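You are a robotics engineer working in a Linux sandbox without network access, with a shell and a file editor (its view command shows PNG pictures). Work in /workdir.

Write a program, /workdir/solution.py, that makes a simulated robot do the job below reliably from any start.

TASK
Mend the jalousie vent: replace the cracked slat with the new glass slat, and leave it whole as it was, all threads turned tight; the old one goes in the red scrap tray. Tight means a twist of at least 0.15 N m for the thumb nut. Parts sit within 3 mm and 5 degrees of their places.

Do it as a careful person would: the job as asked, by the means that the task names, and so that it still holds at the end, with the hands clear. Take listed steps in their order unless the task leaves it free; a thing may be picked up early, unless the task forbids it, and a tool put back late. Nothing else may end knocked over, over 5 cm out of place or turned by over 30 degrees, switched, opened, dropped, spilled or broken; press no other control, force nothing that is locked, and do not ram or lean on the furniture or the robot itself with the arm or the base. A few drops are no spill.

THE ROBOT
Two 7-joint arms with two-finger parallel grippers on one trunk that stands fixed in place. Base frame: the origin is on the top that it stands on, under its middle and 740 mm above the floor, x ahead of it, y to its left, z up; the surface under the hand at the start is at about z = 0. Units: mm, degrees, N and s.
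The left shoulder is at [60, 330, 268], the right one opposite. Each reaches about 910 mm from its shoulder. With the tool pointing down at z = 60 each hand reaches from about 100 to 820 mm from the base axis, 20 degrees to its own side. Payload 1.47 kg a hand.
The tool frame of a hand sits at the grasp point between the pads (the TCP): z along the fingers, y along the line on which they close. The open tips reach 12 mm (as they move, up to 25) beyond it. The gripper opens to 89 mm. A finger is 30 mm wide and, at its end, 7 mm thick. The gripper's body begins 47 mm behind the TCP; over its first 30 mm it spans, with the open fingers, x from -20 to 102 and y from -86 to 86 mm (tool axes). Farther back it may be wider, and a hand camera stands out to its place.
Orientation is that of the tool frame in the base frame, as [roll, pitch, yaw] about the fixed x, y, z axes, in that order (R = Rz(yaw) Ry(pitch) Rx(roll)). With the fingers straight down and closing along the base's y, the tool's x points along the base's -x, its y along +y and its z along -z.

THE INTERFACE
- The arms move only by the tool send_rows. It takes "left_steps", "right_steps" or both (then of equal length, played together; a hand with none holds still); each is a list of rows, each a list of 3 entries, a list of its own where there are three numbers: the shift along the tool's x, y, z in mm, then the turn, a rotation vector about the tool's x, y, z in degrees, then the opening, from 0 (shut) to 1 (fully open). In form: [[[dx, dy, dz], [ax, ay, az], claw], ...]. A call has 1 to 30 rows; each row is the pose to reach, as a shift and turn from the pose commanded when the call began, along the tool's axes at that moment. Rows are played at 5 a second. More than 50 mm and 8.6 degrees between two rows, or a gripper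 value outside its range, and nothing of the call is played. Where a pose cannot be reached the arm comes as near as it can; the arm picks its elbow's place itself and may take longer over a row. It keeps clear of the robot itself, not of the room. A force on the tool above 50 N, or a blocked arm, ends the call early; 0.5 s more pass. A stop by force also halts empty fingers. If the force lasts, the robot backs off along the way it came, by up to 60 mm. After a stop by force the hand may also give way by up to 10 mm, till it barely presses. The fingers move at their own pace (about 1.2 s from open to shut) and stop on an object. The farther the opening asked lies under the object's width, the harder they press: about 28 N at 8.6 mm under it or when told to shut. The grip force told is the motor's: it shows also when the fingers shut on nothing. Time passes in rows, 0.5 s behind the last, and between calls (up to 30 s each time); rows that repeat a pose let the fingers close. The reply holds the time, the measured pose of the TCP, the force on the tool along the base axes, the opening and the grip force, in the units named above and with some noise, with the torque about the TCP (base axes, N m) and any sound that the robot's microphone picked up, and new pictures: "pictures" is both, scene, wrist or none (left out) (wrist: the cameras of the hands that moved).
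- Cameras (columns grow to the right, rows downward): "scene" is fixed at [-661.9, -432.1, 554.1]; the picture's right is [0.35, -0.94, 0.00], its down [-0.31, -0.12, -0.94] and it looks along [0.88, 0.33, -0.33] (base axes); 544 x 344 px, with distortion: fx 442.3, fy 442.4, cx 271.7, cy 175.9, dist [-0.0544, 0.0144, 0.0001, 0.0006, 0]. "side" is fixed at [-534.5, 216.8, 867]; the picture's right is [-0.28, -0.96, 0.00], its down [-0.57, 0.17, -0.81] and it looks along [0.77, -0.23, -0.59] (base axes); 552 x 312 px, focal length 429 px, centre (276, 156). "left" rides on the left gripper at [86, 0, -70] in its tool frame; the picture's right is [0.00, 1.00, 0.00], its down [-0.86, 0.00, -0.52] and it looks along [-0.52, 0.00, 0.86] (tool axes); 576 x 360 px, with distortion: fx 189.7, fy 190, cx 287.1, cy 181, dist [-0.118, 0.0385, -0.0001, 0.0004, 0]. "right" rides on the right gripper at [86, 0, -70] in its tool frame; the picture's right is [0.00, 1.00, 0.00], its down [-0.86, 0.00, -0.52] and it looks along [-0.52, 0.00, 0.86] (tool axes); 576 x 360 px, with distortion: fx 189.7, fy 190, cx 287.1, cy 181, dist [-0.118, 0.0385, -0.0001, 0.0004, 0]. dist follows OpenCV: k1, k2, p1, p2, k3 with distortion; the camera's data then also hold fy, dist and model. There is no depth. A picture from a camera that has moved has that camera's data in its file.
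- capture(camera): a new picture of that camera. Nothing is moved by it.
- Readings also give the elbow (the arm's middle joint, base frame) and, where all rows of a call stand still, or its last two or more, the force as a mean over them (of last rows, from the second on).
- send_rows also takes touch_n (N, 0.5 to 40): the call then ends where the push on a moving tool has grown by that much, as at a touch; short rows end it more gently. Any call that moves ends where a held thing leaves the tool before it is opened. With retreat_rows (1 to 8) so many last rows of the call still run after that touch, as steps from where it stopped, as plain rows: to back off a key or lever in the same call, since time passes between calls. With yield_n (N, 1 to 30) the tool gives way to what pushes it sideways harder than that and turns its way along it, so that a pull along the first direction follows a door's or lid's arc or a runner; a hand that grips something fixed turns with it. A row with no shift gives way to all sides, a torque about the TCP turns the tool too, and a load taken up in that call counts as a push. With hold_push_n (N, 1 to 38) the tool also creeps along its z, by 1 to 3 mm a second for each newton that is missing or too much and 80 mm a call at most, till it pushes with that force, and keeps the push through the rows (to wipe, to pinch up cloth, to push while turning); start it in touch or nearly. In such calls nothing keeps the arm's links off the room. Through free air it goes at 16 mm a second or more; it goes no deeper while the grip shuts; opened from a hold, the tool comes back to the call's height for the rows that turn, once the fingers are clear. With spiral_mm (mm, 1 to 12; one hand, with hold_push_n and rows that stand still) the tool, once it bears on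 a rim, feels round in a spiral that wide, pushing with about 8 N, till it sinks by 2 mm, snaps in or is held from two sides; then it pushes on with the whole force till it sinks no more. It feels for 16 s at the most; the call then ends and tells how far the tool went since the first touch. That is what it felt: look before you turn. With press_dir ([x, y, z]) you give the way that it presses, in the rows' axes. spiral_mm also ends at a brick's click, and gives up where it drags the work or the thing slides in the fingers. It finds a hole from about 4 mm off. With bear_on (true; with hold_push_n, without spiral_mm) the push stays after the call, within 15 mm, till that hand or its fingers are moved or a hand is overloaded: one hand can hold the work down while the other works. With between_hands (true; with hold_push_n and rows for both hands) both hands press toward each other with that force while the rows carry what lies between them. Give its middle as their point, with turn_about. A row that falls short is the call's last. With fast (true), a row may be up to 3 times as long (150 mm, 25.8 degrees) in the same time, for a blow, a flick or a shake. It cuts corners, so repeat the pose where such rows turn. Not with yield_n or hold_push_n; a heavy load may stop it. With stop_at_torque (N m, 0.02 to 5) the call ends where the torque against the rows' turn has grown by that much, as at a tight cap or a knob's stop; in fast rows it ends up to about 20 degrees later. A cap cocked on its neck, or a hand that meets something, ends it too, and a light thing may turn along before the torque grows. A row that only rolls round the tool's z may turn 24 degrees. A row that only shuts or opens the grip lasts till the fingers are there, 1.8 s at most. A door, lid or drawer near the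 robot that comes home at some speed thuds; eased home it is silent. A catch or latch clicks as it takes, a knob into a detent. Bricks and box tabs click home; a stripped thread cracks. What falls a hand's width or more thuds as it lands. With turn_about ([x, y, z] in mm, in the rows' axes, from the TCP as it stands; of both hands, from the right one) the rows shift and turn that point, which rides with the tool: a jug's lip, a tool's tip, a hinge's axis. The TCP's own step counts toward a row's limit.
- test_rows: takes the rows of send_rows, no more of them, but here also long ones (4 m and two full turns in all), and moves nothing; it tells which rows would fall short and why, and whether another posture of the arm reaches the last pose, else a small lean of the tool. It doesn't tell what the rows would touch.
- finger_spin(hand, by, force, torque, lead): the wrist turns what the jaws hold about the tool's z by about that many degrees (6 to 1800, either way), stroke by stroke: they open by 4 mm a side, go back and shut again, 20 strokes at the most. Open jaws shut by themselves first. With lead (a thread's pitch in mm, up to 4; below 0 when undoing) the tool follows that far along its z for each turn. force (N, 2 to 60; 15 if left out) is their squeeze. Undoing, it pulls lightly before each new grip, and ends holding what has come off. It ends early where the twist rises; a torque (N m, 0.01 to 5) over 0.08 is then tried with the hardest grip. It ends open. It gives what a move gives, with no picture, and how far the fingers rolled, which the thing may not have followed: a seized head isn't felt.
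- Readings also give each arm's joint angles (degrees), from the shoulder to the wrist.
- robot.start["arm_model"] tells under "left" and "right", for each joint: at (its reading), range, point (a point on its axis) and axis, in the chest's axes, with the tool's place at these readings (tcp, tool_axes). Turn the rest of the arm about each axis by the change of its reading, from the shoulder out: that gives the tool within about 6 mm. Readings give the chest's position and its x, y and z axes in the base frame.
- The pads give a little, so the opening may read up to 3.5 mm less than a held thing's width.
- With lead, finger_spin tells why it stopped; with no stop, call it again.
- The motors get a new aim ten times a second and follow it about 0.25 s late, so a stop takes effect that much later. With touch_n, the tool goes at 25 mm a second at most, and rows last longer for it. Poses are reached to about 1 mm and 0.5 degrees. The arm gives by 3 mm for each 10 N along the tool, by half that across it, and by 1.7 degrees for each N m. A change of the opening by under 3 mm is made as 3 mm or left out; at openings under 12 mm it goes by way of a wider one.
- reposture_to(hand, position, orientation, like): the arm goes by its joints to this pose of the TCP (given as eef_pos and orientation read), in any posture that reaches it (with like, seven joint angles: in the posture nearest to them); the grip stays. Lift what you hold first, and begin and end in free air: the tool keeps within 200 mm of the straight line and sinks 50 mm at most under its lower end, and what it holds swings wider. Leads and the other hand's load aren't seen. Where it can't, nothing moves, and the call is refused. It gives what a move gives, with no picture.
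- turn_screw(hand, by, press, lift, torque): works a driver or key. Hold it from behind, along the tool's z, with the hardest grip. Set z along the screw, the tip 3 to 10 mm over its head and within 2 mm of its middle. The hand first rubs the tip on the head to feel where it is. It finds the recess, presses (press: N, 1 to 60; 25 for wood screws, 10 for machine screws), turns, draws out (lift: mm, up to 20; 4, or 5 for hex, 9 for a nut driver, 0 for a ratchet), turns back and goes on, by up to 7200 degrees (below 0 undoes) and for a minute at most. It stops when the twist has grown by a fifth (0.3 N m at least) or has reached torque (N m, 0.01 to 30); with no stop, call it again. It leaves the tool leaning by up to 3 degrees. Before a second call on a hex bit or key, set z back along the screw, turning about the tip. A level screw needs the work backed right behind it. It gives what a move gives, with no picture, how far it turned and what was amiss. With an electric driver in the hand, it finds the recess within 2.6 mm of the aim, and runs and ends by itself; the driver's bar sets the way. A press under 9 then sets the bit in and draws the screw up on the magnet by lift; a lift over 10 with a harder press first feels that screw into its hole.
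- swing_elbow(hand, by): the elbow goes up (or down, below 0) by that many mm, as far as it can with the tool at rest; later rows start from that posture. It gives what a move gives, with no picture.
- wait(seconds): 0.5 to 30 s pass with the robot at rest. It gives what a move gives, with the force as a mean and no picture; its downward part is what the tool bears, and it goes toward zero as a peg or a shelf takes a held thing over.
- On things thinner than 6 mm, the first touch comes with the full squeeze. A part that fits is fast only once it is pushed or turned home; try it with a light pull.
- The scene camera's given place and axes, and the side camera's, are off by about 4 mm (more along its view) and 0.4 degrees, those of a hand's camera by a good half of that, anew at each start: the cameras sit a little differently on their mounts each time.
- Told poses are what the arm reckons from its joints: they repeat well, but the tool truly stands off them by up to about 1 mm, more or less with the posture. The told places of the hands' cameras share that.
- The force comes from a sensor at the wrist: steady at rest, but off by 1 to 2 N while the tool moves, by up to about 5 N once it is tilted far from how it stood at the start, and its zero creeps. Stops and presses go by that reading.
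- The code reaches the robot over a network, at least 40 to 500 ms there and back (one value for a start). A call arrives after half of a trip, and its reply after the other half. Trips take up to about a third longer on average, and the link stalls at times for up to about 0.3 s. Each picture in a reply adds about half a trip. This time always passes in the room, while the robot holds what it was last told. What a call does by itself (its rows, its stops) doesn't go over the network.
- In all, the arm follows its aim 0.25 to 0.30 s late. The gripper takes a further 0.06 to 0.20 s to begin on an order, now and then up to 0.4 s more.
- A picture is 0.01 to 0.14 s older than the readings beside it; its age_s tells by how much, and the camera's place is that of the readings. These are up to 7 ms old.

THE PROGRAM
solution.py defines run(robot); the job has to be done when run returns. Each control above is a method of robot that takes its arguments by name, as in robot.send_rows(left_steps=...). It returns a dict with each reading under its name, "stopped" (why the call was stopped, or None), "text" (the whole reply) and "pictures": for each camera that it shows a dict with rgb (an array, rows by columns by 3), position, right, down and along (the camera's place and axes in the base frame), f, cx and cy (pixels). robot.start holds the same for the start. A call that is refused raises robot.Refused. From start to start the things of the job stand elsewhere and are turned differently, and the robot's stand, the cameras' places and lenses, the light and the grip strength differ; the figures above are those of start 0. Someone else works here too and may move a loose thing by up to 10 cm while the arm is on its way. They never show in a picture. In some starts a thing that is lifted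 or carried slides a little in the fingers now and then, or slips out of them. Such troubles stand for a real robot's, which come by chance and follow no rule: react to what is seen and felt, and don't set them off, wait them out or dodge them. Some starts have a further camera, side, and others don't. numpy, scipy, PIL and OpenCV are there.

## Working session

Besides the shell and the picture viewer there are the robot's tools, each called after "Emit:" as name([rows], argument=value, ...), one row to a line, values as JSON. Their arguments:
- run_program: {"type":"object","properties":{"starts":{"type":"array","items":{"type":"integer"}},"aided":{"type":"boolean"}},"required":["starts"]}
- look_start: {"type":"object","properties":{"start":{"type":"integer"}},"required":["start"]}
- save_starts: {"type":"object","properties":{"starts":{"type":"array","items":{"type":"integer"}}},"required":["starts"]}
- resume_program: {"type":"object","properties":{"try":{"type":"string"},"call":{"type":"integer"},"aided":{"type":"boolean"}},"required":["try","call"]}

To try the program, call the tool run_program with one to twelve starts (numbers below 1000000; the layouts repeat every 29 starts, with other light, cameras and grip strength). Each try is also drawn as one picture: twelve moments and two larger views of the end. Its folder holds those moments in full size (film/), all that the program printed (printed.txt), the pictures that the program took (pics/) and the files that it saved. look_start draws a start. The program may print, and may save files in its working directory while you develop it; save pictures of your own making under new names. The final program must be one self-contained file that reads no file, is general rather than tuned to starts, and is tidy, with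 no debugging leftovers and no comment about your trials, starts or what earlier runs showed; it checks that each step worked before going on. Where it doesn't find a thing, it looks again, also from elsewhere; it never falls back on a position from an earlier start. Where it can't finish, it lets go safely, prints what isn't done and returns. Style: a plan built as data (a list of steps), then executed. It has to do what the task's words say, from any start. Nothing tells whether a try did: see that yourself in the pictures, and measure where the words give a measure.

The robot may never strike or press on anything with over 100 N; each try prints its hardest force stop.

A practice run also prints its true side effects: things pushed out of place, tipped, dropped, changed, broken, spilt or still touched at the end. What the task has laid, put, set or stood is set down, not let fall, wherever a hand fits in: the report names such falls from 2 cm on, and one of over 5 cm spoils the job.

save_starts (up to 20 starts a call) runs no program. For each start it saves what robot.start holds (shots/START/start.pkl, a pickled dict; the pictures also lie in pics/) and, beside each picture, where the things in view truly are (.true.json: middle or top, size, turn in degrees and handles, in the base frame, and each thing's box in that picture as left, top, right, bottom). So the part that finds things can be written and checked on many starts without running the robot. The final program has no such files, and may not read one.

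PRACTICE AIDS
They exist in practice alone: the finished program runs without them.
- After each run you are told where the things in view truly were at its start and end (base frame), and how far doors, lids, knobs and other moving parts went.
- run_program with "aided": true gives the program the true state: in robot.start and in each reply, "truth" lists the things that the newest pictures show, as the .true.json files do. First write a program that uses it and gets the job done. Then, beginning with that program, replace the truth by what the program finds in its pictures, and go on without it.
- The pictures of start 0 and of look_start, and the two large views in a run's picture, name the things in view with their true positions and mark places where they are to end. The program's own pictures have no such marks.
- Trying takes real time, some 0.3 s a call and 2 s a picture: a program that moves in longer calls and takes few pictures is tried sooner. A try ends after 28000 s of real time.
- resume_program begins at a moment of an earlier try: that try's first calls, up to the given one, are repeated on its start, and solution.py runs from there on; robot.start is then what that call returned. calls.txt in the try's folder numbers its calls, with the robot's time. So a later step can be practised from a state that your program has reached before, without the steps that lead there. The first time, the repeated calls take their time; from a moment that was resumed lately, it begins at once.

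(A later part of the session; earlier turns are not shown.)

```bash
cd /workdir && cat src/60_worker*
```

```text
# ---------------------------------------------------------------- choosing hands and grasps

DETOUR = 20.0


class Chooser:
    """Chooses the hand, the grasp and the lane for each leg of a part's way."""

    def __init__(self, scene, planner, table):
        self.scene, self.planner, self.table = scene, planner, table

    def rate(self, hand, part, lanes, **options):
        obstacles, openings = self.scene.obstacles(part), [part.kind.approach(lane.grasp) for lane in lanes]
        rated = [self.planner.rate(hand, [lane for lane, own in zip(lanes, openings) if own == opening], opening, obstacles, **options)
                 for opening in set(openings)]
        return sorted(itertools.chain(*rated), key=lambda lane: lane.cost)

    def puts(self, hand, part, target, grasps):
        """For each of the grasps that serves, by its identity, the best lane into the target."""
        seats = target.seats(hand, part)
        lanes = [lane for seat, cost in seats for grasp in grasps for lane in target.lanes_in(part, seat, grasp, cost)]
        return {id(lane.grasp): lane for lane in reversed(self.rate(hand, part, lanes))}

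    def put(self, hand, part, target):
        return next(iter(self.puts(hand, part, target, [part.grasp]).values()), None)

    def takes(self, part, held, puts):
        """The grasps with which the other hand can take over a part that is held so, each with its cost, the best first."""
        options = []
        for grasp, alike in itertools.product(part.kind.grasps, part.kind.alike):
            room = room_between_grippers(part, held, alike @ grasp)
            if room > 16:
                onward = puts[id(grasp)].cost if id(grasp) in puts else DETOUR
                options.append((onward + max(35 - room, 0) / 8, alike, grasp))
        return sorted(options, key=lambda option: option[0])

    def pick(self, part, target, preferred):
        """The hand and the lane to take the part with, or None. The grasp has to serve for the target, or else for the table."""
        lanes = [lane for seat, cost in part.kind.either_way(part.pose) for grasp, more in part.place.grasps(part)
                 for lane in part.place.lanes_out(part, seat, grasp, cost + more)]
        picks = {hand: self.rate(hand, part, lanes) for hand in self.planner.hands.values()}
        usual = list(part.kind.grasps) if part.kind is SLAT else []
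        puts = {hand: self.puts(hand, part, target, {id(grasp): grasp for grasp in usual + [lane.grasp for lane in own[:25]]}.values())
                for hand, own in picks.items()}
        options = []
        for hand, lane in ((hand, lane) for hand, own in picks.items() for lane in own):
            cost = lane.cost + 0.5 * (hand is not preferred) + abs((lane.grasp @ shift(z=PAD))[0, 3]) / 20 + tilt_of(lane.grasp @ DOWN) / 60
            if id(lane.grasp) in puts[hand]:
                options.append((cost + puts[hand][id(lane.grasp)].cost, hand, lane))
            elif part.kind is SLAT:
                takes = self.takes(part, lane.grasp, puts[self.planner.other(hand)])
                options.append((cost + DETOUR / 2 + (takes[0][0] if takes else 2 * DETOUR), hand, lane))
        if not options:
            return None if target is self.table else self.pick(part, self.table, preferred)
        return min(options, key=lambda option: option[0])[1:]

    def midair(self, giver, part, taken):
        """Poses for the held part, with their costs, in which each hand comes at it from its own side."""
        own, other = (carry(grasp, (0, 0, -170)) for grasp in (part.grasp, taken))
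        middle, left = (part.grasp + taken)[:3, 3] / 2, unit(own - other) * giver.arm.side
        ahead = unit(np.cross(left, (own + other) / 2 - middle))
        meeting = np.eye(4)
        meeting[:3] = np.column_stack([ahead, left, np.cross(ahead, left), middle])
        choices = lattice((300, 390, 480), (-80, 0, 80), (110, 180, 260))
        poses = np.array([flat(x, y, yaw, z) @ turn(y=-lean) @ inverse(meeting)
                          for x, y, z in choices for yaw in (-30, 0, 30) for lean in (0, 35)])
        skins = carry_each(poses, part.kind.skin)
        room = np.minimum(self.scene.obstacles(part).distance(skins), skins[..., 2]).min(axis=1)
        return [(pose, self.planner.hazard(skin) / 2) for pose, skin, free in zip(poses, skins, room) if free > 35]

    def meeting(self, giver, part, target):
        """The lanes of the hand that holds the part out, and of the one that takes it on toward the target."""
        taker, options = self.planner.other(giver), []
        for onward, alike, grasp in self.takes(part, part.grasp, self.puts(taker, part, target, part.kind.grasps)):
            if options and onward > min(option[0] for option in options) - 2:
                break
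            shows = [Lane(seat, part.grasp, -part.grasp[:3, 2], 50.0, cost) for seat, cost in self.midair(giver, part, alike @ grasp)]
            for show in self.rate(giver, part, shows)[:12]:
                takes = self.rate(taker, part, [Lane(show.seat @ alike, grasp, -grasp[:3, 2], 50.0)], other_joints=giver.arm.reach(show))
                options += [(onward + show.cost + take.cost, show, take) for take in takes]
        if not options:
            raise Trouble(f"the {part.name} can't be handed over")
        return min(options, key=lambda option: option[0])[1:]

    def viewpoint(self, hand, spot, lowest):
        """The best lane for the hand to roll its camera round over the spot, or None."""
        inward = unit((hand.arm.shoulder - spot) * (1, 1, 0))
        lanes = [Lane(flat(*(spot + inward * back)[:2], yaw, lowest + more), DOWN, UP, 0.0, (abs(back) + more) / 200, sweep=144)
                 for back in (-150, -70, 0, 60, 120, 200) for more in (0, 60, 140, 220) for yaw in range(0, 360, 30)]
        return next(iter(self.planner.rate(hand, lanes, hand.opening, self.scene.obstacles())), None)


# ---------------------------------------------------------------- doing the job

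SAFE_HEIGHT = 380.0
ATTEMPTS, TRIES_WITH_ONE_GRIP, MOST_STEPS = 14, 3, 60


class Worker:
    """Moves parts from place to place, and puts right what goes amiss on the way."""

    def __init__(self, robot):
        self.robot, self.scene = robot, Scene()
        self.hands = {name: Hand(robot, name) for name in HANDS}
        self.hand = self.hands["right"]
        self.planner = Planner(self.scene, self.hands)
        self.table = Table(self.scene, self.planner)
        self.choose = Chooser(self.scene, self.planner, self.table)
        self.places = {"table": self.table, "scrap tray": Tray(self.scene, self.scene.tray)}
        for name, kind in (("first nut", Stud), ("second nut", Stud), ("keeper bar", Posts), ("new slat", Holder)):
            self.note_home(self.scene[name], kind)

    def note_home(self, part, kind):
        part.place = self.places[f"{part.name}'s seat"] = kind(self.scene, part.bearer, part.local.copy())

    def change_to(self, hand):
        self.planner.park(self.planner.other(hand))
        self.hand = hand

    def park_both(self):
        try:
            self.planner.park(self.hands["left"])
        except Trouble:
            self.planner.park(self.hands["right"])
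        for hand in self.hands.values():
            self.planner.park(hand)

    # Looking around

    def room_views(self):
        return [View(self.robot.capture(camera=name)["pictures"][name]) for name in self.robot.start["pictures"] if name not in HANDS]

    def overviews(self):
        """Gives ever more views of the table: from the room, from the parked hands and from further out."""
        self.park_both()
        views = self.room_views() + [hand.look() for hand in self.hands.values()]
        for x, y, yaw in ((500, 170, -20), (440, 260, 35)):
            for hand in self.hands.values():
                hand.move(flat(x, y * hand.arm.side, yaw * hand.arm.side, 420) @ DOWN @ turn(y=30))
                views.append(hand.look())
                self.planner.park(hand)
            yield views

    def watch_leaflet(self):
        """Someone may shift the leaflet, which is tall enough to be in the arms' way."""
        leaflet = self.scene.leaflet
        if leaflet.pose is not None:
            views = self.room_views() + [hand.look() for hand in self.hands.values()]
            found = self.scene.find(leaflet, views, leaflet.pose[:2, 3] - 130, leaflet.pose[:2, 3] + 130)
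            if found and apart(found.pose, leaflet.pose)[1] < 45:
                leaflet.local = found.pose

    def survey(self):
        for hand in self.hands.values():
            hand.move(raised(hand.pose, max(SAFE_HEIGHT - hand.pose[2, 3], 0)))
        if not any(self.scene.find_all(views) for views in self.overviews()):
            missing = [thing.name for thing in self.scene.things if thing.local is None]
            if missing != ["leaflet"]:
                raise Trouble(f"the {' and the '.join(missing)} can't be found")

    def viewpoints(self, spot, height=200):
        """The hands that can look at the spot from close by, each with its lane, the best first."""
        options = [(hand, self.choose.viewpoint(hand, spot, height)) for hand in self.hands.values()]
        options = sorted((option for option in options if option[1]), key=lambda option: option[1].cost)
        if not options:
            raise Trouble("neither hand can get close enough to look")
        return options

    def look_around(self, hand, lane):
        """Views from three sides."""
        self.change_to(hand)
        self.planner.travel(hand, lane.joints)
        views = []
        for roll in (-0.5, 1, -0.5):
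            hand.roll(roll * lane.sweep)
            views.append(hand.look())
        return views

    def inspect_vent(self):
        """Measures the vent with each hand, which also shows how its camera sits, and finds the cracked slat."""
        frame, all_views = self.scene.frame, []
        for hand, lane in reversed(self.viewpoints(frame.pose[:3, 3])):
            hand.mount = np.eye(4)
            views = self.look_around(hand, lane)
            self.scene.follow(frame, views[-1:], far=True)
            found = self.scene.measure(frame, levelled(frame.pose), views, ON_TABLE, (10, 6, 3, 2, 2), with_mount=True)
            if found.convincing:
                frame.local, hand.mount = found.pose, found.mount
                for view in views:
                    view.pose = view.told @ hand.mount
                all_views += views
        if not all_views:
            self.find_again(frame)
        slat = self.scene.taped_slat(all_views)
        if not slat:
            raise Trouble("no slat is seen to be cracked")
        slat.name = "cracked slat"
        for slat in self.scene.slats:
            self.note_home(slat, Clips)

    def find_again(self, thing):
        """For a thing that isn't where it was seen: looks for it all over the table, and has the step begun again."""
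        self.get_clear()
        if isinstance(thing.kind, Part):
            thing.lose()
        else:
            sightings = (self.scene.find(thing, views, *WHOLE_TABLE) for views in self.overviews())
            thing.local = next((found.pose for found in sightings if found), thing.local)
        raise Trouble(f"the {thing.name} isn't where it was seen")

    def search_around(self, part, spot, reach, height, views):
        """Adds views from that height over the spot to the earlier ones, and looks for the part in all of them."""
        views += self.look_around(*self.viewpoints(spot, height)[0])
        found = self.scene.measure(self.scene.frame, levelled(self.scene.frame.pose), views, ON_TABLE, (10, 6, 3, 2))
        if found.convincing:
            self.scene.frame.local = found.pose
        seats = [place.base.pose @ place.seat for place in self.places.values() if place.kind is part.kind]
        return self.scene.find_lost(part, views, spot, reach, seats)

    def recover(self, part):
        """Finds a part that has got away, and notes the seat that it may have fallen into."""
        if part.pose is not None:
            part.lose()
        views = []
        pose = self.search_around(part, (part.last_seen @ part.kind.middle)[:3, 3] * (1, 1, 0.3), 200, 200, views)
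        if pose is None:
            sightings = (self.scene.find_lost(part, wide, vec(500, 0, 0), 650) for wide in self.overviews())
            pose, views = next((pose for pose in sightings if pose is not None), None), []
        if pose is not None:
            pose = self.search_around(part, (pose @ part.kind.middle)[:3, 3], 80, 100 + part.kind.size[0] / 4, views)
        if pose is None:
            raise Trouble(f"the {part.name} can't be found")
        seats = ((place, place.holds(part, pose)) for place in self.places.values())
        place, seat = next((option for option in seats if option[1] is not None), (Anywhere(self.scene), pose))
        part.rest(seat, place.base, place)

    # Moving a part

    def check_grip(self, part, *views):
        """Measures the part in the jaws anew. If it has gone far, its way has to be planned anew."""
        before = part.pose
        self.scene.follow_in_jaws(part, views)
        if np.any(np.greater(apart(before, part.pose), (20, 8))):
            raise Trouble(f"the {part.name} has slid in the fingers")

    def aim(self, place, anchor, lane, far=False):
        """Looks, and moves the lane's seat along with the thing that it lies on."""
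        view = self.hand.look()
        if anchor:
            before, seat = anchor.pose, lane.seat
            if not place.follow(self.hand, anchor, view, far):
                self.find_again(anchor)
            lane.seat = anchor.pose @ inverse(before) @ seat
            if np.any(np.greater(apart(seat, lane.seat), (20, 12) if far else (6, 4))):
                raise Trouble(f"the {anchor.name} has moved")
        if self.hand.load:
            self.check_grip(self.hand.load, view)
            lane.grasp = self.hand.load.grasp

    def close_in(self, part, place, anchor, lane, distance):
        """Takes the tool down the lane by sight, to that distance from the seat."""
        hand = self.hand
        self.planner.travel(hand, lane.joints)
        self.aim(place, anchor, lane, far=True)
        hand.move(lane.tool(lane.depth))
        hand.exit = Exit(lane.way, hand.pose[:3, 3], part.kind.approach(lane.grasp), hand.force)
        if hand.move(lane.tool(distance), pace=4, touch_n=6):
            raise Trouble("something is in the way")
        if anchor:
            self.aim(place, anchor, lane)
            hand.settle(lane.tool(distance))

    def get_clear(self):
        """Backs out of the lane that the hand is in. A part that sticks there is left there."""
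        hand = self.hand
        if hand.exit is None:
            return
        way = hand.exit.way
        if not hand.load:
            hand.set_jaws(max(hand.opening, hand.exit.opening))
        for _ in range(4):
            start = hand.pose
            if not hand.move(shift(*way * ((hand.exit.end - start[:3, 3]) @ way)) @ start, pace=4, touch_n=7):
                hand.exit = None
                return
            if (hand.exit.force - hand.force) @ way > 6 or apart(start, hand.pose)[0] < 2:
                break
        hand.move(start, pace=2, touch_n=9)
        if hand.load:
            hand.let_go()
        raise Trouble(f"the {hand.name} hand is caught")

    def hindrances(self, part):
        """What has to come off the vent to get at a part that lies by one of its slats, each with the name of its place."""
        seated = [(other, name) for name, place in self.places.items() for other in self.scene.things
                  if other.place is place and other.bearer is self.scene.frame and other is not part]
        skin = carry(part.pose, part.kind.skin)
        gap, slat = min(((SLAT.body.at(other.pose).distance(skin).min(), (other.name, name))
                         for other, name in seated if other.kind is SLAT), default=(math.inf, None))
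        return [(other.name, name) for kind in (NUT, BAR) for other, name in seated if other.kind is kind] + [slat] if gap < 30 else []

    def fetch(self, part, target):
        choice = self.choose.pick(part, target, self.hand)
        if not choice:
            hindrances = self.hindrances(part)
            raise InTheWay(part.name, hindrances) if hindrances else Trouble(f"neither hand can take the {part.name}")
        hand, lane = choice
        self.change_to(hand)
        hand.set_jaws(part.kind.approach(lane.grasp))
        self.close_in(part, part.place, part.bearer or part, lane, 5)
        if hand.move(lane.tool(0), pace=2, touch_n=5):
            hand.move(shift(*lane.way * 1.5) @ hand.pose)
        part.place.free(hand, part, lane)
        self.get_clear()

    def hand_over(self, part, target):
        giver, taker = self.hand, self.planner.other(self.hand)
        giver.tries += 1
        show, take = self.choose.meeting(giver, part, target)
        self.planner.travel(giver, giver.arm.reach(show))
        taker.set_jaws(part.kind.approach(take.grasp))
        self.planner.travel(taker, take.joints)
        try:
            self.check_grip(part, giver.look(taker), taker.look(giver))
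            take.seat = part.pose @ inverse(show.seat) @ take.seat
            taker.settle(take.tool(take.depth))
            if taker.move(take.tool(0), pace=3, touch_n=5):
                raise Trouble(f"the {taker.name} hand doesn't get round the {part.name}")
            taker.settle(take.tool(0))
            taker.set_jaws(part.kind.squeeze(take.grasp))
            if not taker.feels(part, take.grasp):
                raise Trouble(f"the {taker.name} hand has missed the {part.name}")
            giver.let_go()
            taker.take(part, take.seat, take.grasp)
            self.hand = taker
        finally:
            empty = self.planner.other(self.hand)
            empty.set_jaws(max(empty.opening, part.kind.approach(take.grasp)))
            empty.move(empty.pose @ shift(z=-take.depth), pace=5)
            self.planner.park(empty)

    def deliver(self, part, target):
        """Puts the held part in the target, if need be with the other hand. If it won't go in as it is held, it is set down."""
        self.scene.follow_in_jaws(part, [self.hand.look()])
        if self.hand.tries >= TRIES_WITH_ONE_GRIP and target is not self.table:
            self.set_down()
            raise Trouble(f"the {part.name} has to be taken anew")
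        for _ in range(3):
            lane = self.choose.put(self.hand, part, target)
            if lane or part.kind is not SLAT:
                break
            self.hand_over(part, target)
        if not lane:
            self.hand.tries = TRIES_WITH_ONE_GRIP
            raise Trouble(f"the {part.name} can't be put there as it is held")
        self.close_in(part, target, target.base, lane, target.near)
        self.hand.tries += 1
        target.enter(self.hand, part, lane)
        self.get_clear()
        if part.place is target and target.shows(part, self.hand.look()):
            return
        self.recover(part)
        if part.place is not target and not target.will_do(part):
            raise Trouble(f"the {part.name} doesn't lie as it should")

    def move_part(self, part, target):
        part, target = self.scene[part], self.places[target]
        self.watch_leaflet()
        if self.hand.load is not part:
            if part.pose is None or isinstance(part.place, Anywhere):
                self.recover(part)
            if target.will_do(part):
                return
            self.fetch(part, target)
        self.deliver(part, target)

    def set_down(self):
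        if self.hand.load:
            self.deliver(self.hand.load, self.table)

    def let_down(self):
        """Lowers what the hand still holds onto whatever is under it, and lets go."""
        hand = self.hand
        if hand.load:
            hand.exit = Exit(UP, hand.pose[:3, 3], 0.0, hand.force)
            if not hand.move(raised(hand.pose, -hand.pose[2, 3]), pace=4, touch_n=3):
                raise Trouble(f"nothing bears the {hand.load.name}")
            hand.let_go()
            self.get_clear()

    def attempt(self, action, *arguments):
        """Does the action, and if it meets with trouble, again in other postures. Tells whether it got done."""
        self.planner.shunned.clear()
        for _ in range(ATTEMPTS):
            try:
                self.get_clear()
                action(self, *arguments)
                return True
            except (Trouble, self.robot.Refused) as trouble:
                print(f"  trouble: {trouble}")
                self.planner.shunned.append((self.hand, self.hand.joints))
        return False


PLAN = [
    ("find the vent, the new slat and the scrap tray", Worker.survey),
    ("find the cracked slat", Worker.inspect_vent),
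    ("undo the first thumb nut", Worker.move_part, "first nut", "table"),
    ("undo the second thumb nut", Worker.move_part, "second nut", "table"),
    ("take the keeper bar off", Worker.move_part, "keeper bar", "table"),
    ("lay the cracked slat in the scrap tray", Worker.move_part, "cracked slat", "scrap tray"),
    ("fit the new slat", Worker.move_part, "new slat", "cracked slat's seat"),
    ("put the keeper bar back", Worker.move_part, "keeper bar", "keeper bar's seat"),
    ("tighten the first thumb nut", Worker.move_part, "first nut", "first nut's seat"),
    ("tighten the second thumb nut", Worker.move_part, "second nut", "second nut's seat"),
]


def detour(step, part, hindrances):
    """The steps that lay the hindrances aside, do the step and put them back. A nut waits on the table till they are back."""
    def aside(name):
        return f"lay the {name} aside", Worker.move_part, name, "table"

    clearing = [aside(name) for name, _ in hindrances]
    restoring = [(f"put the {name} back", Worker.move_part, name, place) for name, place in reversed(hindrances)]
    return clearing + ([aside(part)] + restoring + [step] if len(hindrances) > 1 else [step] + restoring)


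def run(robot):
    worker, steps = Worker(robot), list(PLAN)
    for _ in range(MOST_STEPS):
        words, *step = steps[0]
        print(words)
        try:
            if not worker.attempt(*step):
                break
            del steps[0]
        except InTheWay as blocked:
            steps[:1] = detour(steps[0], *blocked.args)
        if not steps:
            break
    undone = [words for words, *_ in steps]
    if not (worker.attempt(Worker.set_down) or worker.attempt(Worker.let_down)):
        undone.append("let go")
    if not worker.attempt(Worker.park_both):
        undone.append("take the hands clear")
    print(f"Not done: {'; '.join(undone)}." if undone else "The vent is mended.")
```

```bash
cd /workdir && cat src/50_places.py
```

```text
# ---------------------------------------------------------------- the places of the parts

class Place:
    """Where a part sits on its base. The tool waits depth mm out of the seat, and aims anew near mm out of it."""
    kind, depth, near, loose = None, 60.0, 8.0, 0.0

    def __init__(self, scene, base=None, seat=None):
        self.scene, self.base, self.seat = scene, base, seat

    def seats(self, hand, part):
        """The poses that the part may be given here, each with its cost."""
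        return part.kind.either_way(self.base.pose @ self.seat)

    def grasps(self, part):
        """The grasps that the part may be taken from here with, each with its cost."""
        odd = part.kind.odd_grasps if self.seat is None else ()
        return [(grasp, 0.0) for grasp in part.kind.grasps] + [(grasp, 6.0) for grasp in odd]

    def way(self):
        return UP if self.seat is None else (self.base.pose @ self.seat)[:3, 2]

    def lanes_in(self, part, seat, grasp, cost=0.0):
        return [Lane(seat, grasp, self.way() @ seat[:3, :3], self.depth, cost)]

    def lanes_out(self, part, seat, grasp, cost):
        return self.lanes_in(part, seat, grasp, cost)

    def follow(self, hand, anchor, view, far):
        return self.scene.follow(anchor, [view], far)

    def height(self, part, lane):
        return (part.pose[:3, 3] - lane.seat[:3, 3]) @ lane.way

    def lower(self, hand, lane, height, pace=1.5, touch=3.0):
        """Moves the held part toward that height over its seat. Tells whether it touched something on the way."""
        return hand.move(lane.out(height) @ hand.load.grasp, pace, touch_n=touch)

    def expect_seated(self, part, lane, within):
        if self.height(part, lane) > within:
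            raise Trouble(f"the {part.name} stops {self.height(part, lane):.0f} mm short of its seat")

    def free(self, hand, part, lane):
        """With the open jaws around the part: makes it the hand's load."""
        hand.set_jaws(part.kind.squeeze(lane.grasp))
        hand.expect_between_jaws(part, lane.grasp)
        hand.take(part, lane.seat, lane.grasp)

    def enter(self, hand, part, lane):
        """With the part held near its seat: seats it and lets go."""
        if not self.lower(hand, lane, -10):
            raise Trouble(f"nothing bears the {part.name}")
        self.expect_seated(part, lane, within=10)
        hand.let_go(self, lane.seat)

    def shows(self, part, view):
        """Whether the view shows the part where it was put."""
        found = self.scene.confirm(part, view)
        return (found.convincing or found.support > 0.2) and np.all(np.less(apart(part.pose, found.pose), (5, 8)))

    def will_do(self, part):
        """Whether a part that was meant for this place may stay as it has been found."""
        return False

    def holds(self, part, pose):
        """The part's pose in this place, if a part found in that pose has fallen into it, or else None."""
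        if part.kind is not self.kind or any(thing.place is self for thing in self.scene.things):
            return None
        seat = self.base.pose @ self.seat
        for alike in part.kind.alike:
            x, y, z, *lean = six_of(inverse(seat) @ pose @ alike)
            if math.hypot(x, y) < 4 and -5 < z < self.loose + 5 and np.linalg.norm(lean) < (25 if part.kind is NUT else 4):
                return seat @ shift(z=self.loose * (z > self.loose / 2))
        return None


class Holder(Place):
    """The slot that the new slat stands in. From its lane the slat shows edge-on, so the hand also looks from one side."""
    kind, depth, aside, side_view = SLAT, 55.0, 35.0, None

    def lanes_out(self, part, seat, grasp, cost):
        return [dataclasses.replace(lane, sweep=2 * self.aside) for lane in self.lanes_in(part, seat, grasp, cost)]

    def follow(self, hand, anchor, view, far):
        if far:
            hand.roll(self.aside)
            self.side_view = hand.look()
            hand.roll(-self.aside)
        return self.scene.follow(anchor, [view, self.side_view], far)


class Anywhere(Place):
    """Where a part has fallen. It is drawn out the way that it catches least on the other things."""

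    def lanes_out(self, part, seat, grasp, cost):
        """The jaws may also come at a slat's faces more steeply than it lies, and line it up as they shut."""
        pads, lanes = grasp @ shift(z=PAD), self.ways_out(part, seat, grasp, cost)
        if lanes and part.kind.width(grasp) < 10:
            skewed = min((seat @ pads @ turn(x=14 * side) @ inverse(pads) for side in SIDES), key=lambda pose: (pose @ grasp)[2, 2])
            lanes += self.ways_out(part, skewed, grasp, cost + 4)
        return lanes

    def ways_out(self, part, seat, grasp, cost):
        tool = seat @ grasp
        if tool[2, 2] > 0:
            return []
        upward = unit(UP - tool[2, 1] * tool[:3, 1] - 0.1 * tool[:3, 2])
        skin, others, lanes = carry(seat, part.kind.skin), self.scene.others(part), []
        for way, depth in itertools.product((upward, -tool[:3, 2]), (60.0, 110.0)):
            path = np.r_[np.linspace(0, depth, 7)[:, None] * way, depth * way + vec(25, 50)[:, None] * UP]
            sunk = np.maximum(-others.distance(skin + path[:, None]), 0)
            snag = np.maximum(sunk - sunk[0], 0).sum() / 10
            lanes.append(Lane(seat, grasp, way @ seat[:3, :3], depth, cost + snag + depth / 300))
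        return [min(lanes[:2], key=lambda lane: lane.cost), min(lanes[2:], key=lambda lane: lane.cost)]

    def follow(self, hand, anchor, view, far):
        found = self.scene.confirm(anchor, view)
        return found.fill > 0.3 and apart(anchor.pose, found.pose)[0] < 12


class Ground(Place):
    """A level surface. A part that the tool can't set on it squarely is set down leaning, and eased down."""

    def will_do(self, part):
        return part.place is self

    def lay_down(self, hand, part, lane, place=None, seat=None):
        self.lower(hand, lane, -3)
        self.expect_seated(part, lane, within=14)
        hand.let_go(place, seat)
        hand.set_jaws(min(hand.opening + 8, FULL_OPENING))
        closing = hand.pose[:3, 1]
        hand.move(shift(*unit(UP - closing * closing[2]) * 26) @ hand.pose, pace=3, touch_n=8)


class Table(Ground):
    """Any free spot on the table, near the vent."""

    def __init__(self, scene, planner):
        super().__init__(scene)
        self.planner = planner

    def seats(self, hand, part):
        frame, tray = self.scene.frame.pose, self.scene.tray
        spots = carry(frame, lattice(np.arange(-480, 481, 30), np.arange(-480, 481, 30), 0))
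        spots = spots[np.abs(np.linalg.norm(spots - hand.arm.shoulder * (1, 1, 0), axis=1) - 440) < 220]
        yaws = yaw_of(frame) + np.arange(0, 360, 90 if part.kind is NUT else 30)
        lying = lattice(np.linspace(-0.5, 0.5, 9) * part.kind.size[0], vec(-0.5, 0, 0.5) * max(part.kind.size[1:]), 0)
        outlines = np.array([carry(turn(z=yaw), lying) for yaw in yaws])
        points = spots[:, None, None] + outlines
        room = np.minimum(self.scene.obstacles(part).distance(points), tray.kind.body.at(tray.pose).distance(points) - 60).min(axis=-1)
        by_robot = beyond_balls(points, self.planner.fixed).min(axis=-1)
        beyond = self.planner.beyond_table(spots[:, None, None] + 0.7 * outlines).max(axis=-1)
        far = np.linalg.norm(spots - part.pose[:3, 3], axis=1)[:, None]
        costs = np.maximum([70 - room, 130 - by_robot, beyond + 40], 0).sum(axis=0) / 40 + far / 300
        costs[(room < 18) | (by_robot < 38) | (beyond > 0)] = math.inf
        best = np.column_stack(np.unravel_index(np.argsort(costs, axis=None)[:300], costs.shape))
        return [(flat(*spots[i, :2], yaws[k]), costs[i, k]) for i, k in best if costs[i, k] < math.inf]

    def lanes_in(self, part, seat, grasp, cost=0.0):
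        lanes = []
        for rank, rest in enumerate(part.kind.rests):
            lean = tilt_of(rest @ grasp @ DOWN)
            if lean < 68 and len(lanes) < 2:
                skin, fingers = carry(rest, part.kind.skin), finger_balls(part.kind.approach(grasp))
                tips = np.min(carry(rest @ grasp, fingers[:, :3])[:, 2] - fingers[:, 3])
                foot = np.r_[skin.mean(axis=0)[:2], min(skin[:, 2].min() - (lean > 30) * 3, tips + 1)]
                lanes += super().lanes_in(part, seat @ shift(*-foot) @ rest, grasp, cost + rank)
                if lean < 30:
                    break
        return lanes

    def lanes_out(self, part, seat, grasp, cost):
        return super().lanes_in(part, seat, grasp, cost)

    def enter(self, hand, part, lane):
        if part.kind is SLAT or tilt_of(lane.seat) > 10 or lane.seat[2, 3] > 1:
            self.lay_down(hand, part, lane)
        else:
            super().enter(hand, part, lane)
            part.local = levelled(lane.seat)

    def shows(self, part, view):
        return self.scene.follow(part, [view])

    def will_do(self, part):
        skin = carry(part.pose, part.kind.skin)
        return part.place is self or part.kind is SLAT and skin[:, 2].max() < 15 < self.scene.boxes(part).distance(skin).min()

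    def holds(self, part, pose):
        lying = min((pose @ flip for flip in part.kind.alike[::part.kind.turns]), key=tilt_of)
        return levelled(lying) if part.kind is not SLAT and tilt_of(lying) < 12 and abs(lying[2, 3]) < 4 else None


class Tray(Ground):
    """A slat is stood on its edge by one long wall of the tray, leaning far over."""
    depth, near = 70.0, 12.0

    def seats(self, hand, part):
        return [(self.base.pose @ side @ turn(z=yaw) @ shift(43 - 1.2 * abs(yaw), 0, 6.5 + lift) @ turn(y=-lean) @ turn(z=90) @ alike,
                 max(50 - lean, 0) / 10 + lift / 6 + abs(yaw) / 20)
                for side in TRAY.alike for alike in SLAT.alike for yaw in (0, -7, 7)
                for lean, lift in ((35, 0), (45, 0), (52, 0), (58, 8), (64, 16))]

    def enter(self, hand, part, lane):
        self.lay_down(hand, part, lane, self, self.base.pose @ flat(0, 0, 90, 7) @ turn(x=90) @ inverse(SLAT.middle))

    def shows(self, part, view):
        floor = carry(self.base.pose, lattice(np.linspace(-45, 45, 10), np.linspace(-80, 80, 17), 10))
        glass, red = (evidence([view], colour, floor, self.scene.boxes(part)).sum() for colour in ("glass", "red"))
        return glass > 0.3 * (glass + red)

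    def holds(self, part, pose):
        x, y, z = np.abs((inverse(self.base.pose) @ pose @ part.kind.middle)[:3, 3])
        return pose if part.name == "cracked slat" and x < 30 and y < 40 and z < 30 else None


class Clips(Place):
    """The pair of clips on the rails that hold one slat."""
    kind, depth, near = SLAT, 90.0, 46.0

    def enter(self, hand, part, lane):
        if not self.lower(hand, lane, 7, pace=2.5, touch=6):
            self.lower(hand, lane, -10, touch=5)
        self.expect_seated(part, lane, within=20)
        hand.let_go(self, lane.seat)


class Posts(Place):
    """The keeper bar rests on two posts, with their studs through its holes."""
    tips = STUD_TOP - POST_TOP
    kind, depth, near = BAR, tips + 35, tips + 4

    def enter(self, hand, part, lane):
        if self.lower(hand, lane, self.tips - 10, pace=1.2):
            hand.feel_for_hole(push=5, radius=3)
        if self.height(part, lane) > 2:
            self.lower(hand, lane, -5, touch=4)
        self.expect_seated(part, lane, within=7)
        hand.let_go(self, self.base.pose @ self.seat)


class Stud(Place):
    """A thumb nut on its stud. The hand turns it in strokes, and lets it guide where the next stroke begins."""
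    tip = STUD_TOP - BAR_TOP
    kind, depth, near, loose = NUT, tip + 35, tip + 4, THREAD
    pitch, loose_jaws, tight, most_turns = 1.0, 38.0, 0.24, 12

    def lanes_in(self, part, seat, grasp, cost=0.0):
        straight = super().lanes_in(part, seat, grasp, cost)[0]
        return [dataclasses.replace(straight, sweep=sweep, cost=cost + 120 / sweep)
                for sweep in (240, 168, 96, 48) if tilt_of(grasp @ DOWN) < 12]

    def stroke(self, hand, part, lane, degrees, **options):
        """Grips the nut and turns it. Tells whether the twist ended that, and how far the nut bends the tool aside."""
        rest, hand.opening = hand.force, part.kind.squeeze(lane.grasp)
        stopped = hand.roll(degrees, self.pitch, **options)
        hand.expect_between_jaws(part, lane.grasp)
        return stopped, hand.strain_from(rest)

    def swing_back(self, hand, part, degrees, aside=vec(0, 0, 0)):
        hand.opening = self.loose_jaws
        lower = (inverse(hand.pose) @ part.pose @ part.kind.grasps[0])[2, 3]
        hand.roll(degrees, aside=aside * (0.7, 0.7, 1) + lower * UP)

    def free(self, hand, part, lane):
        self.swing_back(hand, part, lane.sweep / 2)
        for _ in range(math.ceil(self.most_turns * 360 / lane.sweep)):
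            rest = hand.force
            _, aside = self.stroke(hand, part, lane, -lane.sweep)
            turned = hand.pose
            hand.play([vec(0, 0, -1.5, 0, 0, 0)] * 2)
            if hand.strain_from(rest)[2] < 0.6 and not hand.move(raised(turned, 7), pace=1, touch_n=4):
                hand.take(part, self.base.pose @ self.seat @ shift(z=THREAD + 7), lane.grasp)
                return
            part.local[2, 3] = min(part.local[2, 3] + self.pitch * lane.sweep / 360, BAR_TOP + THREAD)
            self.swing_back(hand, part, lane.sweep, np.r_[aside[:2], hand.strain_from(rest)[2]])
        raise Trouble(f"the {part.name} doesn't come off")

    def enter(self, hand, part, lane):
        self.lower(hand, lane, THREAD - 1.5, pace=1.2)
        if self.height(part, lane) > THREAD + 2:
            hand.feel_for_hole(push=4, radius=3)
        self.expect_seated(part, lane, within=THREAD + 2.5)
        hand.let_go(self, lane.out(THREAD))
        self.scene.follow(self.base, [hand.look()])
        hand.settle(part.pose @ part.kind.grasps[0])
        self.tighten(hand, part, lane)

    def tighten(self, hand, part, lane):
        """Turns till the twist stops a stroke, and proves that by a slow one that is stopped as well."""
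        self.swing_back(hand, part, -lane.sweep / 2)
        stopped = False
        for _ in range(math.ceil(self.most_turns * 360 / lane.sweep)):
            start, proving = hand.pose, stopped
            degrees = min(lane.sweep, 48) if proving else lane.sweep
            stopped, aside = self.stroke(hand, part, lane, degrees, pace=4 if proving else 24, stop_at_torque=self.tight)
            angle = wrap(six_of(inverse(start) @ hand.pose)[5] - degrees / 2) + degrees / 2
            part.local[2, 3] = max(part.local[2, 3] - self.pitch * angle / 360, BAR_TOP)
            if proving and stopped:
                if part.local[2, 3] > BAR_TOP + THREAD / 2:
                    raise Trouble(f"the {part.name} jams before it is down")
                part.local[2, 3] = BAR_TOP
                return
            self.swing_back(hand, part, -angle, aside)
        raise Trouble(f"the {part.name} doesn't get tight")
```

```bash
cd /workdir && cat src/32_hand.py src/26_things.py
```

```text
# ---------------------------------------------------------------- the hands

MOST_ROWS = 30
GIVE = vec(0.15, 0.15, 0.3)


class Trouble(Exception):
    """Something didn't go as it should."""


class InTheWay(Exception):
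    """To get at a part, others have to be taken off first."""


@dataclasses.dataclass
class Exit:
    """How a hand gets out from among the things: the way, how far along it, its jaws if empty, and its force when free."""
    way: np.ndarray
    end: np.ndarray
    opening: float
    force: np.ndarray


def finger_tip(gap):
    return 25 - 13 * np.clip((gap - 20) / 69, 0, 1) ** 2


def gripper_boxes(gap):
    """The parts of the gripper that hide things from its own camera, in the tool frame."""
    tip = finger_tip(gap)
    return Boxes([(shift(z=-79), vec(48, 120, 66))]
                 + [(shift(0, side * (gap / 2 + 8), tip - 30), vec(33, 18.5, 62)) for side in SIDES]
                 + [(shift(0, side * (gap / 2 + 24), tip - 72), vec(34, 50, 44)) for side in SIDES])


def finger_balls(gap):
    """Balls that cover the fingers, in the tool frame: x, y, z, the radius, and the room wanted around it."""
    one = [(x, y, z, radius, room) for x in (-10, 10)
           for y, z, radius, room in ((3.5, 20.5, 4.5, 3), (7.5, 3, 8, 5), (7.5, -15, 8, 5))]
    one += [(0, 12, -38, 16, 8), (0, 32, -60, 20, 10)]
    return np.array([(x, side * (gap / 2 + y), z + finger_tip(gap) - 25, *rest) for side in SIDES for x, y, z, *rest in one])


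def room_between_grippers(part, held, taken):
    """The room that a gripper which opens round the part has beside the one that holds it."""
    holding, taking = (np.r_[HAND_BALLS, finger_balls(gap)[:, :4]] for gap in (part.kind.width(held), part.kind.approach(taken)))
    gaps = spatial.distance.cdist(carry(held, holding[:, :3]), carry(taken, taking[:, :3]))
    return np.min(gaps - holding[:, 3:] - taking[:, 3])


class Hand:
    """One hand: its newest readings, what it holds, and its moves."""

    def __init__(self, robot, name):
        self.robot, self.name, self.arm = robot, name, Arm(robot.start, name)
        self.opening, self.mount, self.parked, self.exit = FULL_OPENING, np.eye(4), None, None
        self.load, self.tries = None, 0
        self.note(robot.start)

    def note(self, reply):
        self.pose = shift(*reply[f"{self.name}_eef_pos"])
        self.pose[:3, :3] = Rotation.from_euler("xyz", reply[f"{self.name}_orientation"], degrees=True).as_matrix()
        self.joints, self.force, self.moment = (
            vec(*reply[f"{self.name}_{key}"]) for key in ("joint angles", "wrist_force", "moment"))
        self.gap = reply[f"{self.name}_finger_gap"]

    def check(self, reply, may_stop=False):
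        """Takes in a move's reply. Tells whether a touch or a twist that was asked for has ended it."""
        self.note(reply)
        self.parked, stopped = None, reply["stopped"] or ""
        if self.load and self.gap < self.load.kind.width(self.load.grasp) - 4:
            lost, self.load = self.load, None
            lost.lose()
            raise Trouble(f"the {lost.name} slipped out of the fingers")
        if stopped and not (may_stop and any(words in stopped for words in ("asked", "sank"))):
            raise Trouble(f"the {self.name} hand {stopped}")
        return bool(stopped)

    def send(self, rows, **options):
        steps = [[row[:3].tolist(), row[3:].tolist(), self.opening / FULL_OPENING] for row in rows]
        return self.robot.send_rows(**{f"{self.name}_steps": steps}, **options)

    def play(self, rows, **options):
        """Plays the rows. If they fall short, it goes back, so that the arm stands where it was told to."""
        reply = self.send(rows, **options)
        if "out of reach" in reply["text"] and not reply["stopped"]:
            self.check(self.send([six_of(inverse(nudge(rows[-1])) @ nudge(row)) for row in rows[-2::-1] + [np.zeros(6)]]))
            raise Trouble(f"the {self.name} arm falls short")
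        return self.check(reply, may_stop=bool(options))

    def move(self, goal, pace=20.0, **options):
        """Goes straight to the goal, by pace mm a row."""
        step = six_of(inverse(self.pose) @ goal)
        count = math.ceil(max(min(np.linalg.norm(step[:3]) / pace, MOST_ROWS), np.linalg.norm(step[3:]) / 7, 1))
        return self.play([step * (k + 1) / count for k in range(count)], **options)

    def settle(self, goal):
        """Corrects the small misses that friction in the joints leaves."""
        for share in (1, 0.7, 0.6, 0.5):
            miss = six_of(inverse(self.pose) @ goal)
            if np.linalg.norm(miss[:3]) < 0.35 and np.linalg.norm(miss[3:]) < 0.15:
                return
            self.move(self.pose @ nudge(miss * share), pace=5)

    def roll(self, degrees, lead=0.0, pace=24.0, aside=vec(0, 0, 0), **options):
        """Rolls about the tool's z, going along it by lead mm a turn. The first row only sets the jaws."""
        step = np.r_[aside + lead * degrees / 360 * UP, 0, 0, degrees]
        count = math.ceil(max(abs(degrees) / pace, np.linalg.norm(step[:3]) / 0.5, 1))
        return self.play([step * k / count for k in range(count + 1)], **options)

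    def strain_from(self, rest):
        """How far the force that has grown since it read rest bends the tool aside, along the tool's axes."""
        return (self.force - rest) @ self.pose[:3, :3] * GIVE

    def set_jaws(self, opening):
        if opening != self.opening:
            self.opening = opening
            self.play([np.zeros(6)])

    def feels(self, part, grasp):
        return abs(self.gap - part.kind.width(grasp)) < 3.5

    def expect_between_jaws(self, part, grasp):
        if not self.feels(part, grasp):
            part.lose()
            raise Trouble(f"the jaws shut to {self.gap:.0f} mm, not on the {part.name}")

    def take(self, part, seat, grasp):
        """Notes that the hand holds the part, which the jaws have centred and lined up."""
        along, _, deeper = (inverse(self.pose) @ seat @ grasp)[:3, 3]
        part.rest(self.pose @ shift(along, 0, deeper) @ inverse(grasp), self)
        self.load, self.tries = part, 0

    def let_go(self, place=None, seat=None):
        """Opens the jaws. Without a place, the part has to be found again."""
        part, opening = self.load, self.load.kind.approach(self.load.grasp)
        self.load = None
        if place:
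            part.rest(seat, place.base, place)
        else:
            part.lose()
        self.set_jaws(opening)

    def feel_for_hole(self, push, radius):
        self.play([np.zeros(6)] * 2, hold_push_n=push, spiral_mm=radius)

    def repose(self, pose, joints):
        angles = Rotation.from_matrix(pose[:3, :3]).as_euler("xyz", degrees=True)
        self.check(self.robot.reposture_to(hand=self.name, position=pose[:3, 3].tolist(),
                                           orientation=angles.tolist(), like=joints.tolist()))

    def look(self, *other_hands):
        picture = self.robot.capture(camera=self.name)["pictures"][self.name]
        return View(picture, self.mount, sum((gripper_boxes(hand.gap).at(hand.pose) for hand in (self, *other_hands)), Boxes()))


# ---------------------------------------------------------------- the things of the job

FULL_OPENING = 89.0
PAD = 17.0


@dataclasses.dataclass(eq=False)
class Kind:
    """What a thing looks like and the room it takes. Its origin is at its foot."""
    solids: list
    body: Boxes
    turns: int = 2
    snug: bool = True

    def __post_init__(self):
        self.alike = [turn(z=360 * k / self.turns) for k in range(self.turns)]
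        self.skin = np.concatenate([
            carry(middle, lattice(*(np.linspace(-0.5, 0.5, 2 + int(length / 35)) * length for length in size)))
            for middle, size in self.body.boxes])


@dataclasses.dataclass(eq=False)
class Part(Kind):
    """A kind of thing that the hands move. A grasp is the tool's pose in the part's frame. The odd grasps are for
    a part that lies anyhow, the rests are the leans that it may then be set down with, the best first,
    and the lies are the ways that it comes to lie on a level surface."""
    size: tuple = ()
    slack: float = 18.0
    flips: bool = True
    reversing_cost: float = 0.0
    grasps: tuple = ()
    odd_grasps: tuple = ()
    rests: tuple = ()
    lies: tuple = (turn(),)

    def __post_init__(self):
        super().__post_init__()
        self.middle = shift(z=self.size[2] / 2)
        self.alike += [alike @ shift(z=self.size[2]) @ DOWN for alike in self.alike if self.flips]

    def either_way(self, pose):
        """The poses that look the same as this one, each with its cost."""
        return [(pose @ alike, self.reversing_cost * (k > 0)) for k, alike in enumerate(self.alike)]

    def width(self, grasp):
        return round(float(self.size[np.argmax(np.abs(grasp[:3, 1]))]), 1)

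    def approach(self, grasp):
        return min(self.width(grasp) + self.slack, FULL_OPENING - 2)

    def squeeze(self, grasp):
        return self.width(grasp) - 9 if self.width(grasp) > 21 else 0.0


def block(length, width, top, x=0.0, y=0.0):
    return shift(x, y, top / 2), vec(length, width, top)


def grasp_at(height, offset=0.0, lean=0.0):
    """The tool's pose when the pads, leaning within the x-z plane, lie on the point at that height."""
    return shift(offset, 0, height) @ turn(y=lean) @ shift(z=PAD) @ DOWN


SIDES = (-1, 1)
STUD_OFFSET, STUD_TOP, POST_TOP, BAR_TOP, THREAD = 145.0, 107.0, 80.5, 92.5, 6.5
SLAT_SEATS = [shift(29.3 + 55 * k, 0, 44.3) @ turn(y=30.9) @ turn(z=90) @ shift(z=-37.5) for k in range(-2, 2)]
RAILS = ([block(320, 9.2, 46, y=83.4 * side) for side in SIDES]
         + [block(29.7, 152, 45.3, x=145.15 * side) for side in SIDES])
STUDS = [block(width, width, top, x=STUD_OFFSET * side) for side in SIDES for width, top in ((14, POST_TOP), (5, STUD_TOP))]
TRAY_WALLS = ([block(110, 185, 4)] + [block(4, 185, 35, x=53 * side) for side in SIDES]
              + [block(110, 4, 35, y=90.5 * side) for side in SIDES])
BOARD = shift(y=-94) @ turn(x=60) @ shift(y=150), vec(422, 301, 3)
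PRINTED_SLATS = [Solid("glass", BOARD[0] @ shift(x, y, 2) @ turn(z=slant), (length, width, 1), top_only=True)
                 for x, y, slant, length, width in ((8, 54, 20, 76, 40), (2, -82, 20, 76, 28), (137, -85, 0, 80, 58))]

FRAME = Kind([Solid("white", *rail, top_only=True) for rail in RAILS], Boxes(RAILS + STUDS), turns=1)
HOLDER = Kind([], Boxes([block(70, 100, 34)]))
TRAY = Kind([Solid("red", *block(110, 185, 35))], Boxes(TRAY_WALLS))
LEAFLET = Kind([Solid("white", *BOARD), *PRINTED_SLATS], Boxes([BOARD, block(420, 190, 6)]), turns=1)
LEAFLET_BERTH = Boxes([(BOARD[0], BOARD[1] + (24, 36, 20))])

NUT = Part(
    [Solid("yellow", shift(z=10), (27.7, 27.7, 11), sides=20), Solid("yellow", *block(18, 18, 4.5), sides=10)],
    Boxes([block(22, 22, 15.5)]), turns=12, size=(27.7, 27.7, 15.5), flips=False, grasps=(grasp_at(11),),
    lies=(turn(), DOWN, *(turn(z=yaw) @ turn(x=90) for yaw in range(0, 360, 30))),
    odd_grasps=tuple(grasp_at(height, offset * side, lean * side) for side in SIDES for height, offset, lean in (
        (11, 7, 0), (13, 0, 20), (13, 7, 20), (16, 3, 45), (14, 3, 65), (0, 0, 115), (0, 0, 125), (1, 0, 150))),
    rests=tuple(turn(y=lean) for lean in (0, -20, 20, -55, 55, -90, 90)))
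BAR = Part(
    [Solid("brown", *block(320, 22, 12))], Boxes([block(320, 22, 12)]), snug=False,
    size=(320, 22, 12), reversing_cost=4.0, lies=(turn(), turn(x=90)),
    grasps=tuple(side @ grasp_at(10.5, 62) for side in (turn(), turn(z=180))),
    odd_grasps=tuple(across @ grasp_at(height, offset, lean) for across, height in ((turn(), 10.5), (shift(z=6) @ turn(x=90), 7))
                     for offset in (-100, -62, -20, 20, 62, 100) for lean in (0, math.copysign(25, offset))),
    rests=tuple(turn(x=lean) for lean in (0, -45, 45)))
SLAT = Part(
    [Solid("glass", *block(150, 6, 75))], Boxes([block(150, 6, 75)]), size=(150, 6, 75), slack=12.0, lies=(turn(x=90),),
    grasps=tuple(grasp_at(64, offset, lean) for offset in (0, -25, 25, -45, 45)
                 for lean in (0, -20, 20, -40, 40, -55, 55) if offset * lean >= 0),
    odd_grasps=tuple(grasp_at(height, offset * side, lean * side) for side in SIDES for height, offset, leans in (
        (64, 45, (-20, -40)), (66, 66, (-25, 0, 25, 45, 65, 90, 115)), (37.5, 66, (45, 70, 90))) for lean in leans)
    + tuple(shift(z=37.5) @ turn(x=90) @ grasp_at(height, offset, lean) for offset in (-64, -35, 0, 35, 64)
            for height, lean in ((-6, 0), (0, -25), (0, 25))),
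    rests=(turn(x=90), turn(x=-90), turn(x=50), turn(x=-50), turn(x=50) @ turn(y=90), turn(x=50) @ turn(y=-90)))


class Thing:
    """A thing, which lies on the table or rides on its bearer: another thing or a hand. Unless found, it has no pose."""

    def __init__(self, name, kind, local=None, bearer=None):
        self.name, self.kind, self.local, self.bearer, self.place, self.last_seen = name, kind, local, bearer, None, None

    @property
    def pose(self):
        if self.bearer is None:
            return self.local
        return None if self.bearer.pose is None else self.bearer.pose @ self.local

    @property
    def grasp(self):
        return inverse(self.local)

    def rest(self, pose, bearer=None, place=None):
        self.local, self.bearer, self.place = pose if bearer is None else inverse(bearer.pose) @ pose, bearer, place

    def lose(self):
        self.last_seen = self.pose
        self.rest(None)
```

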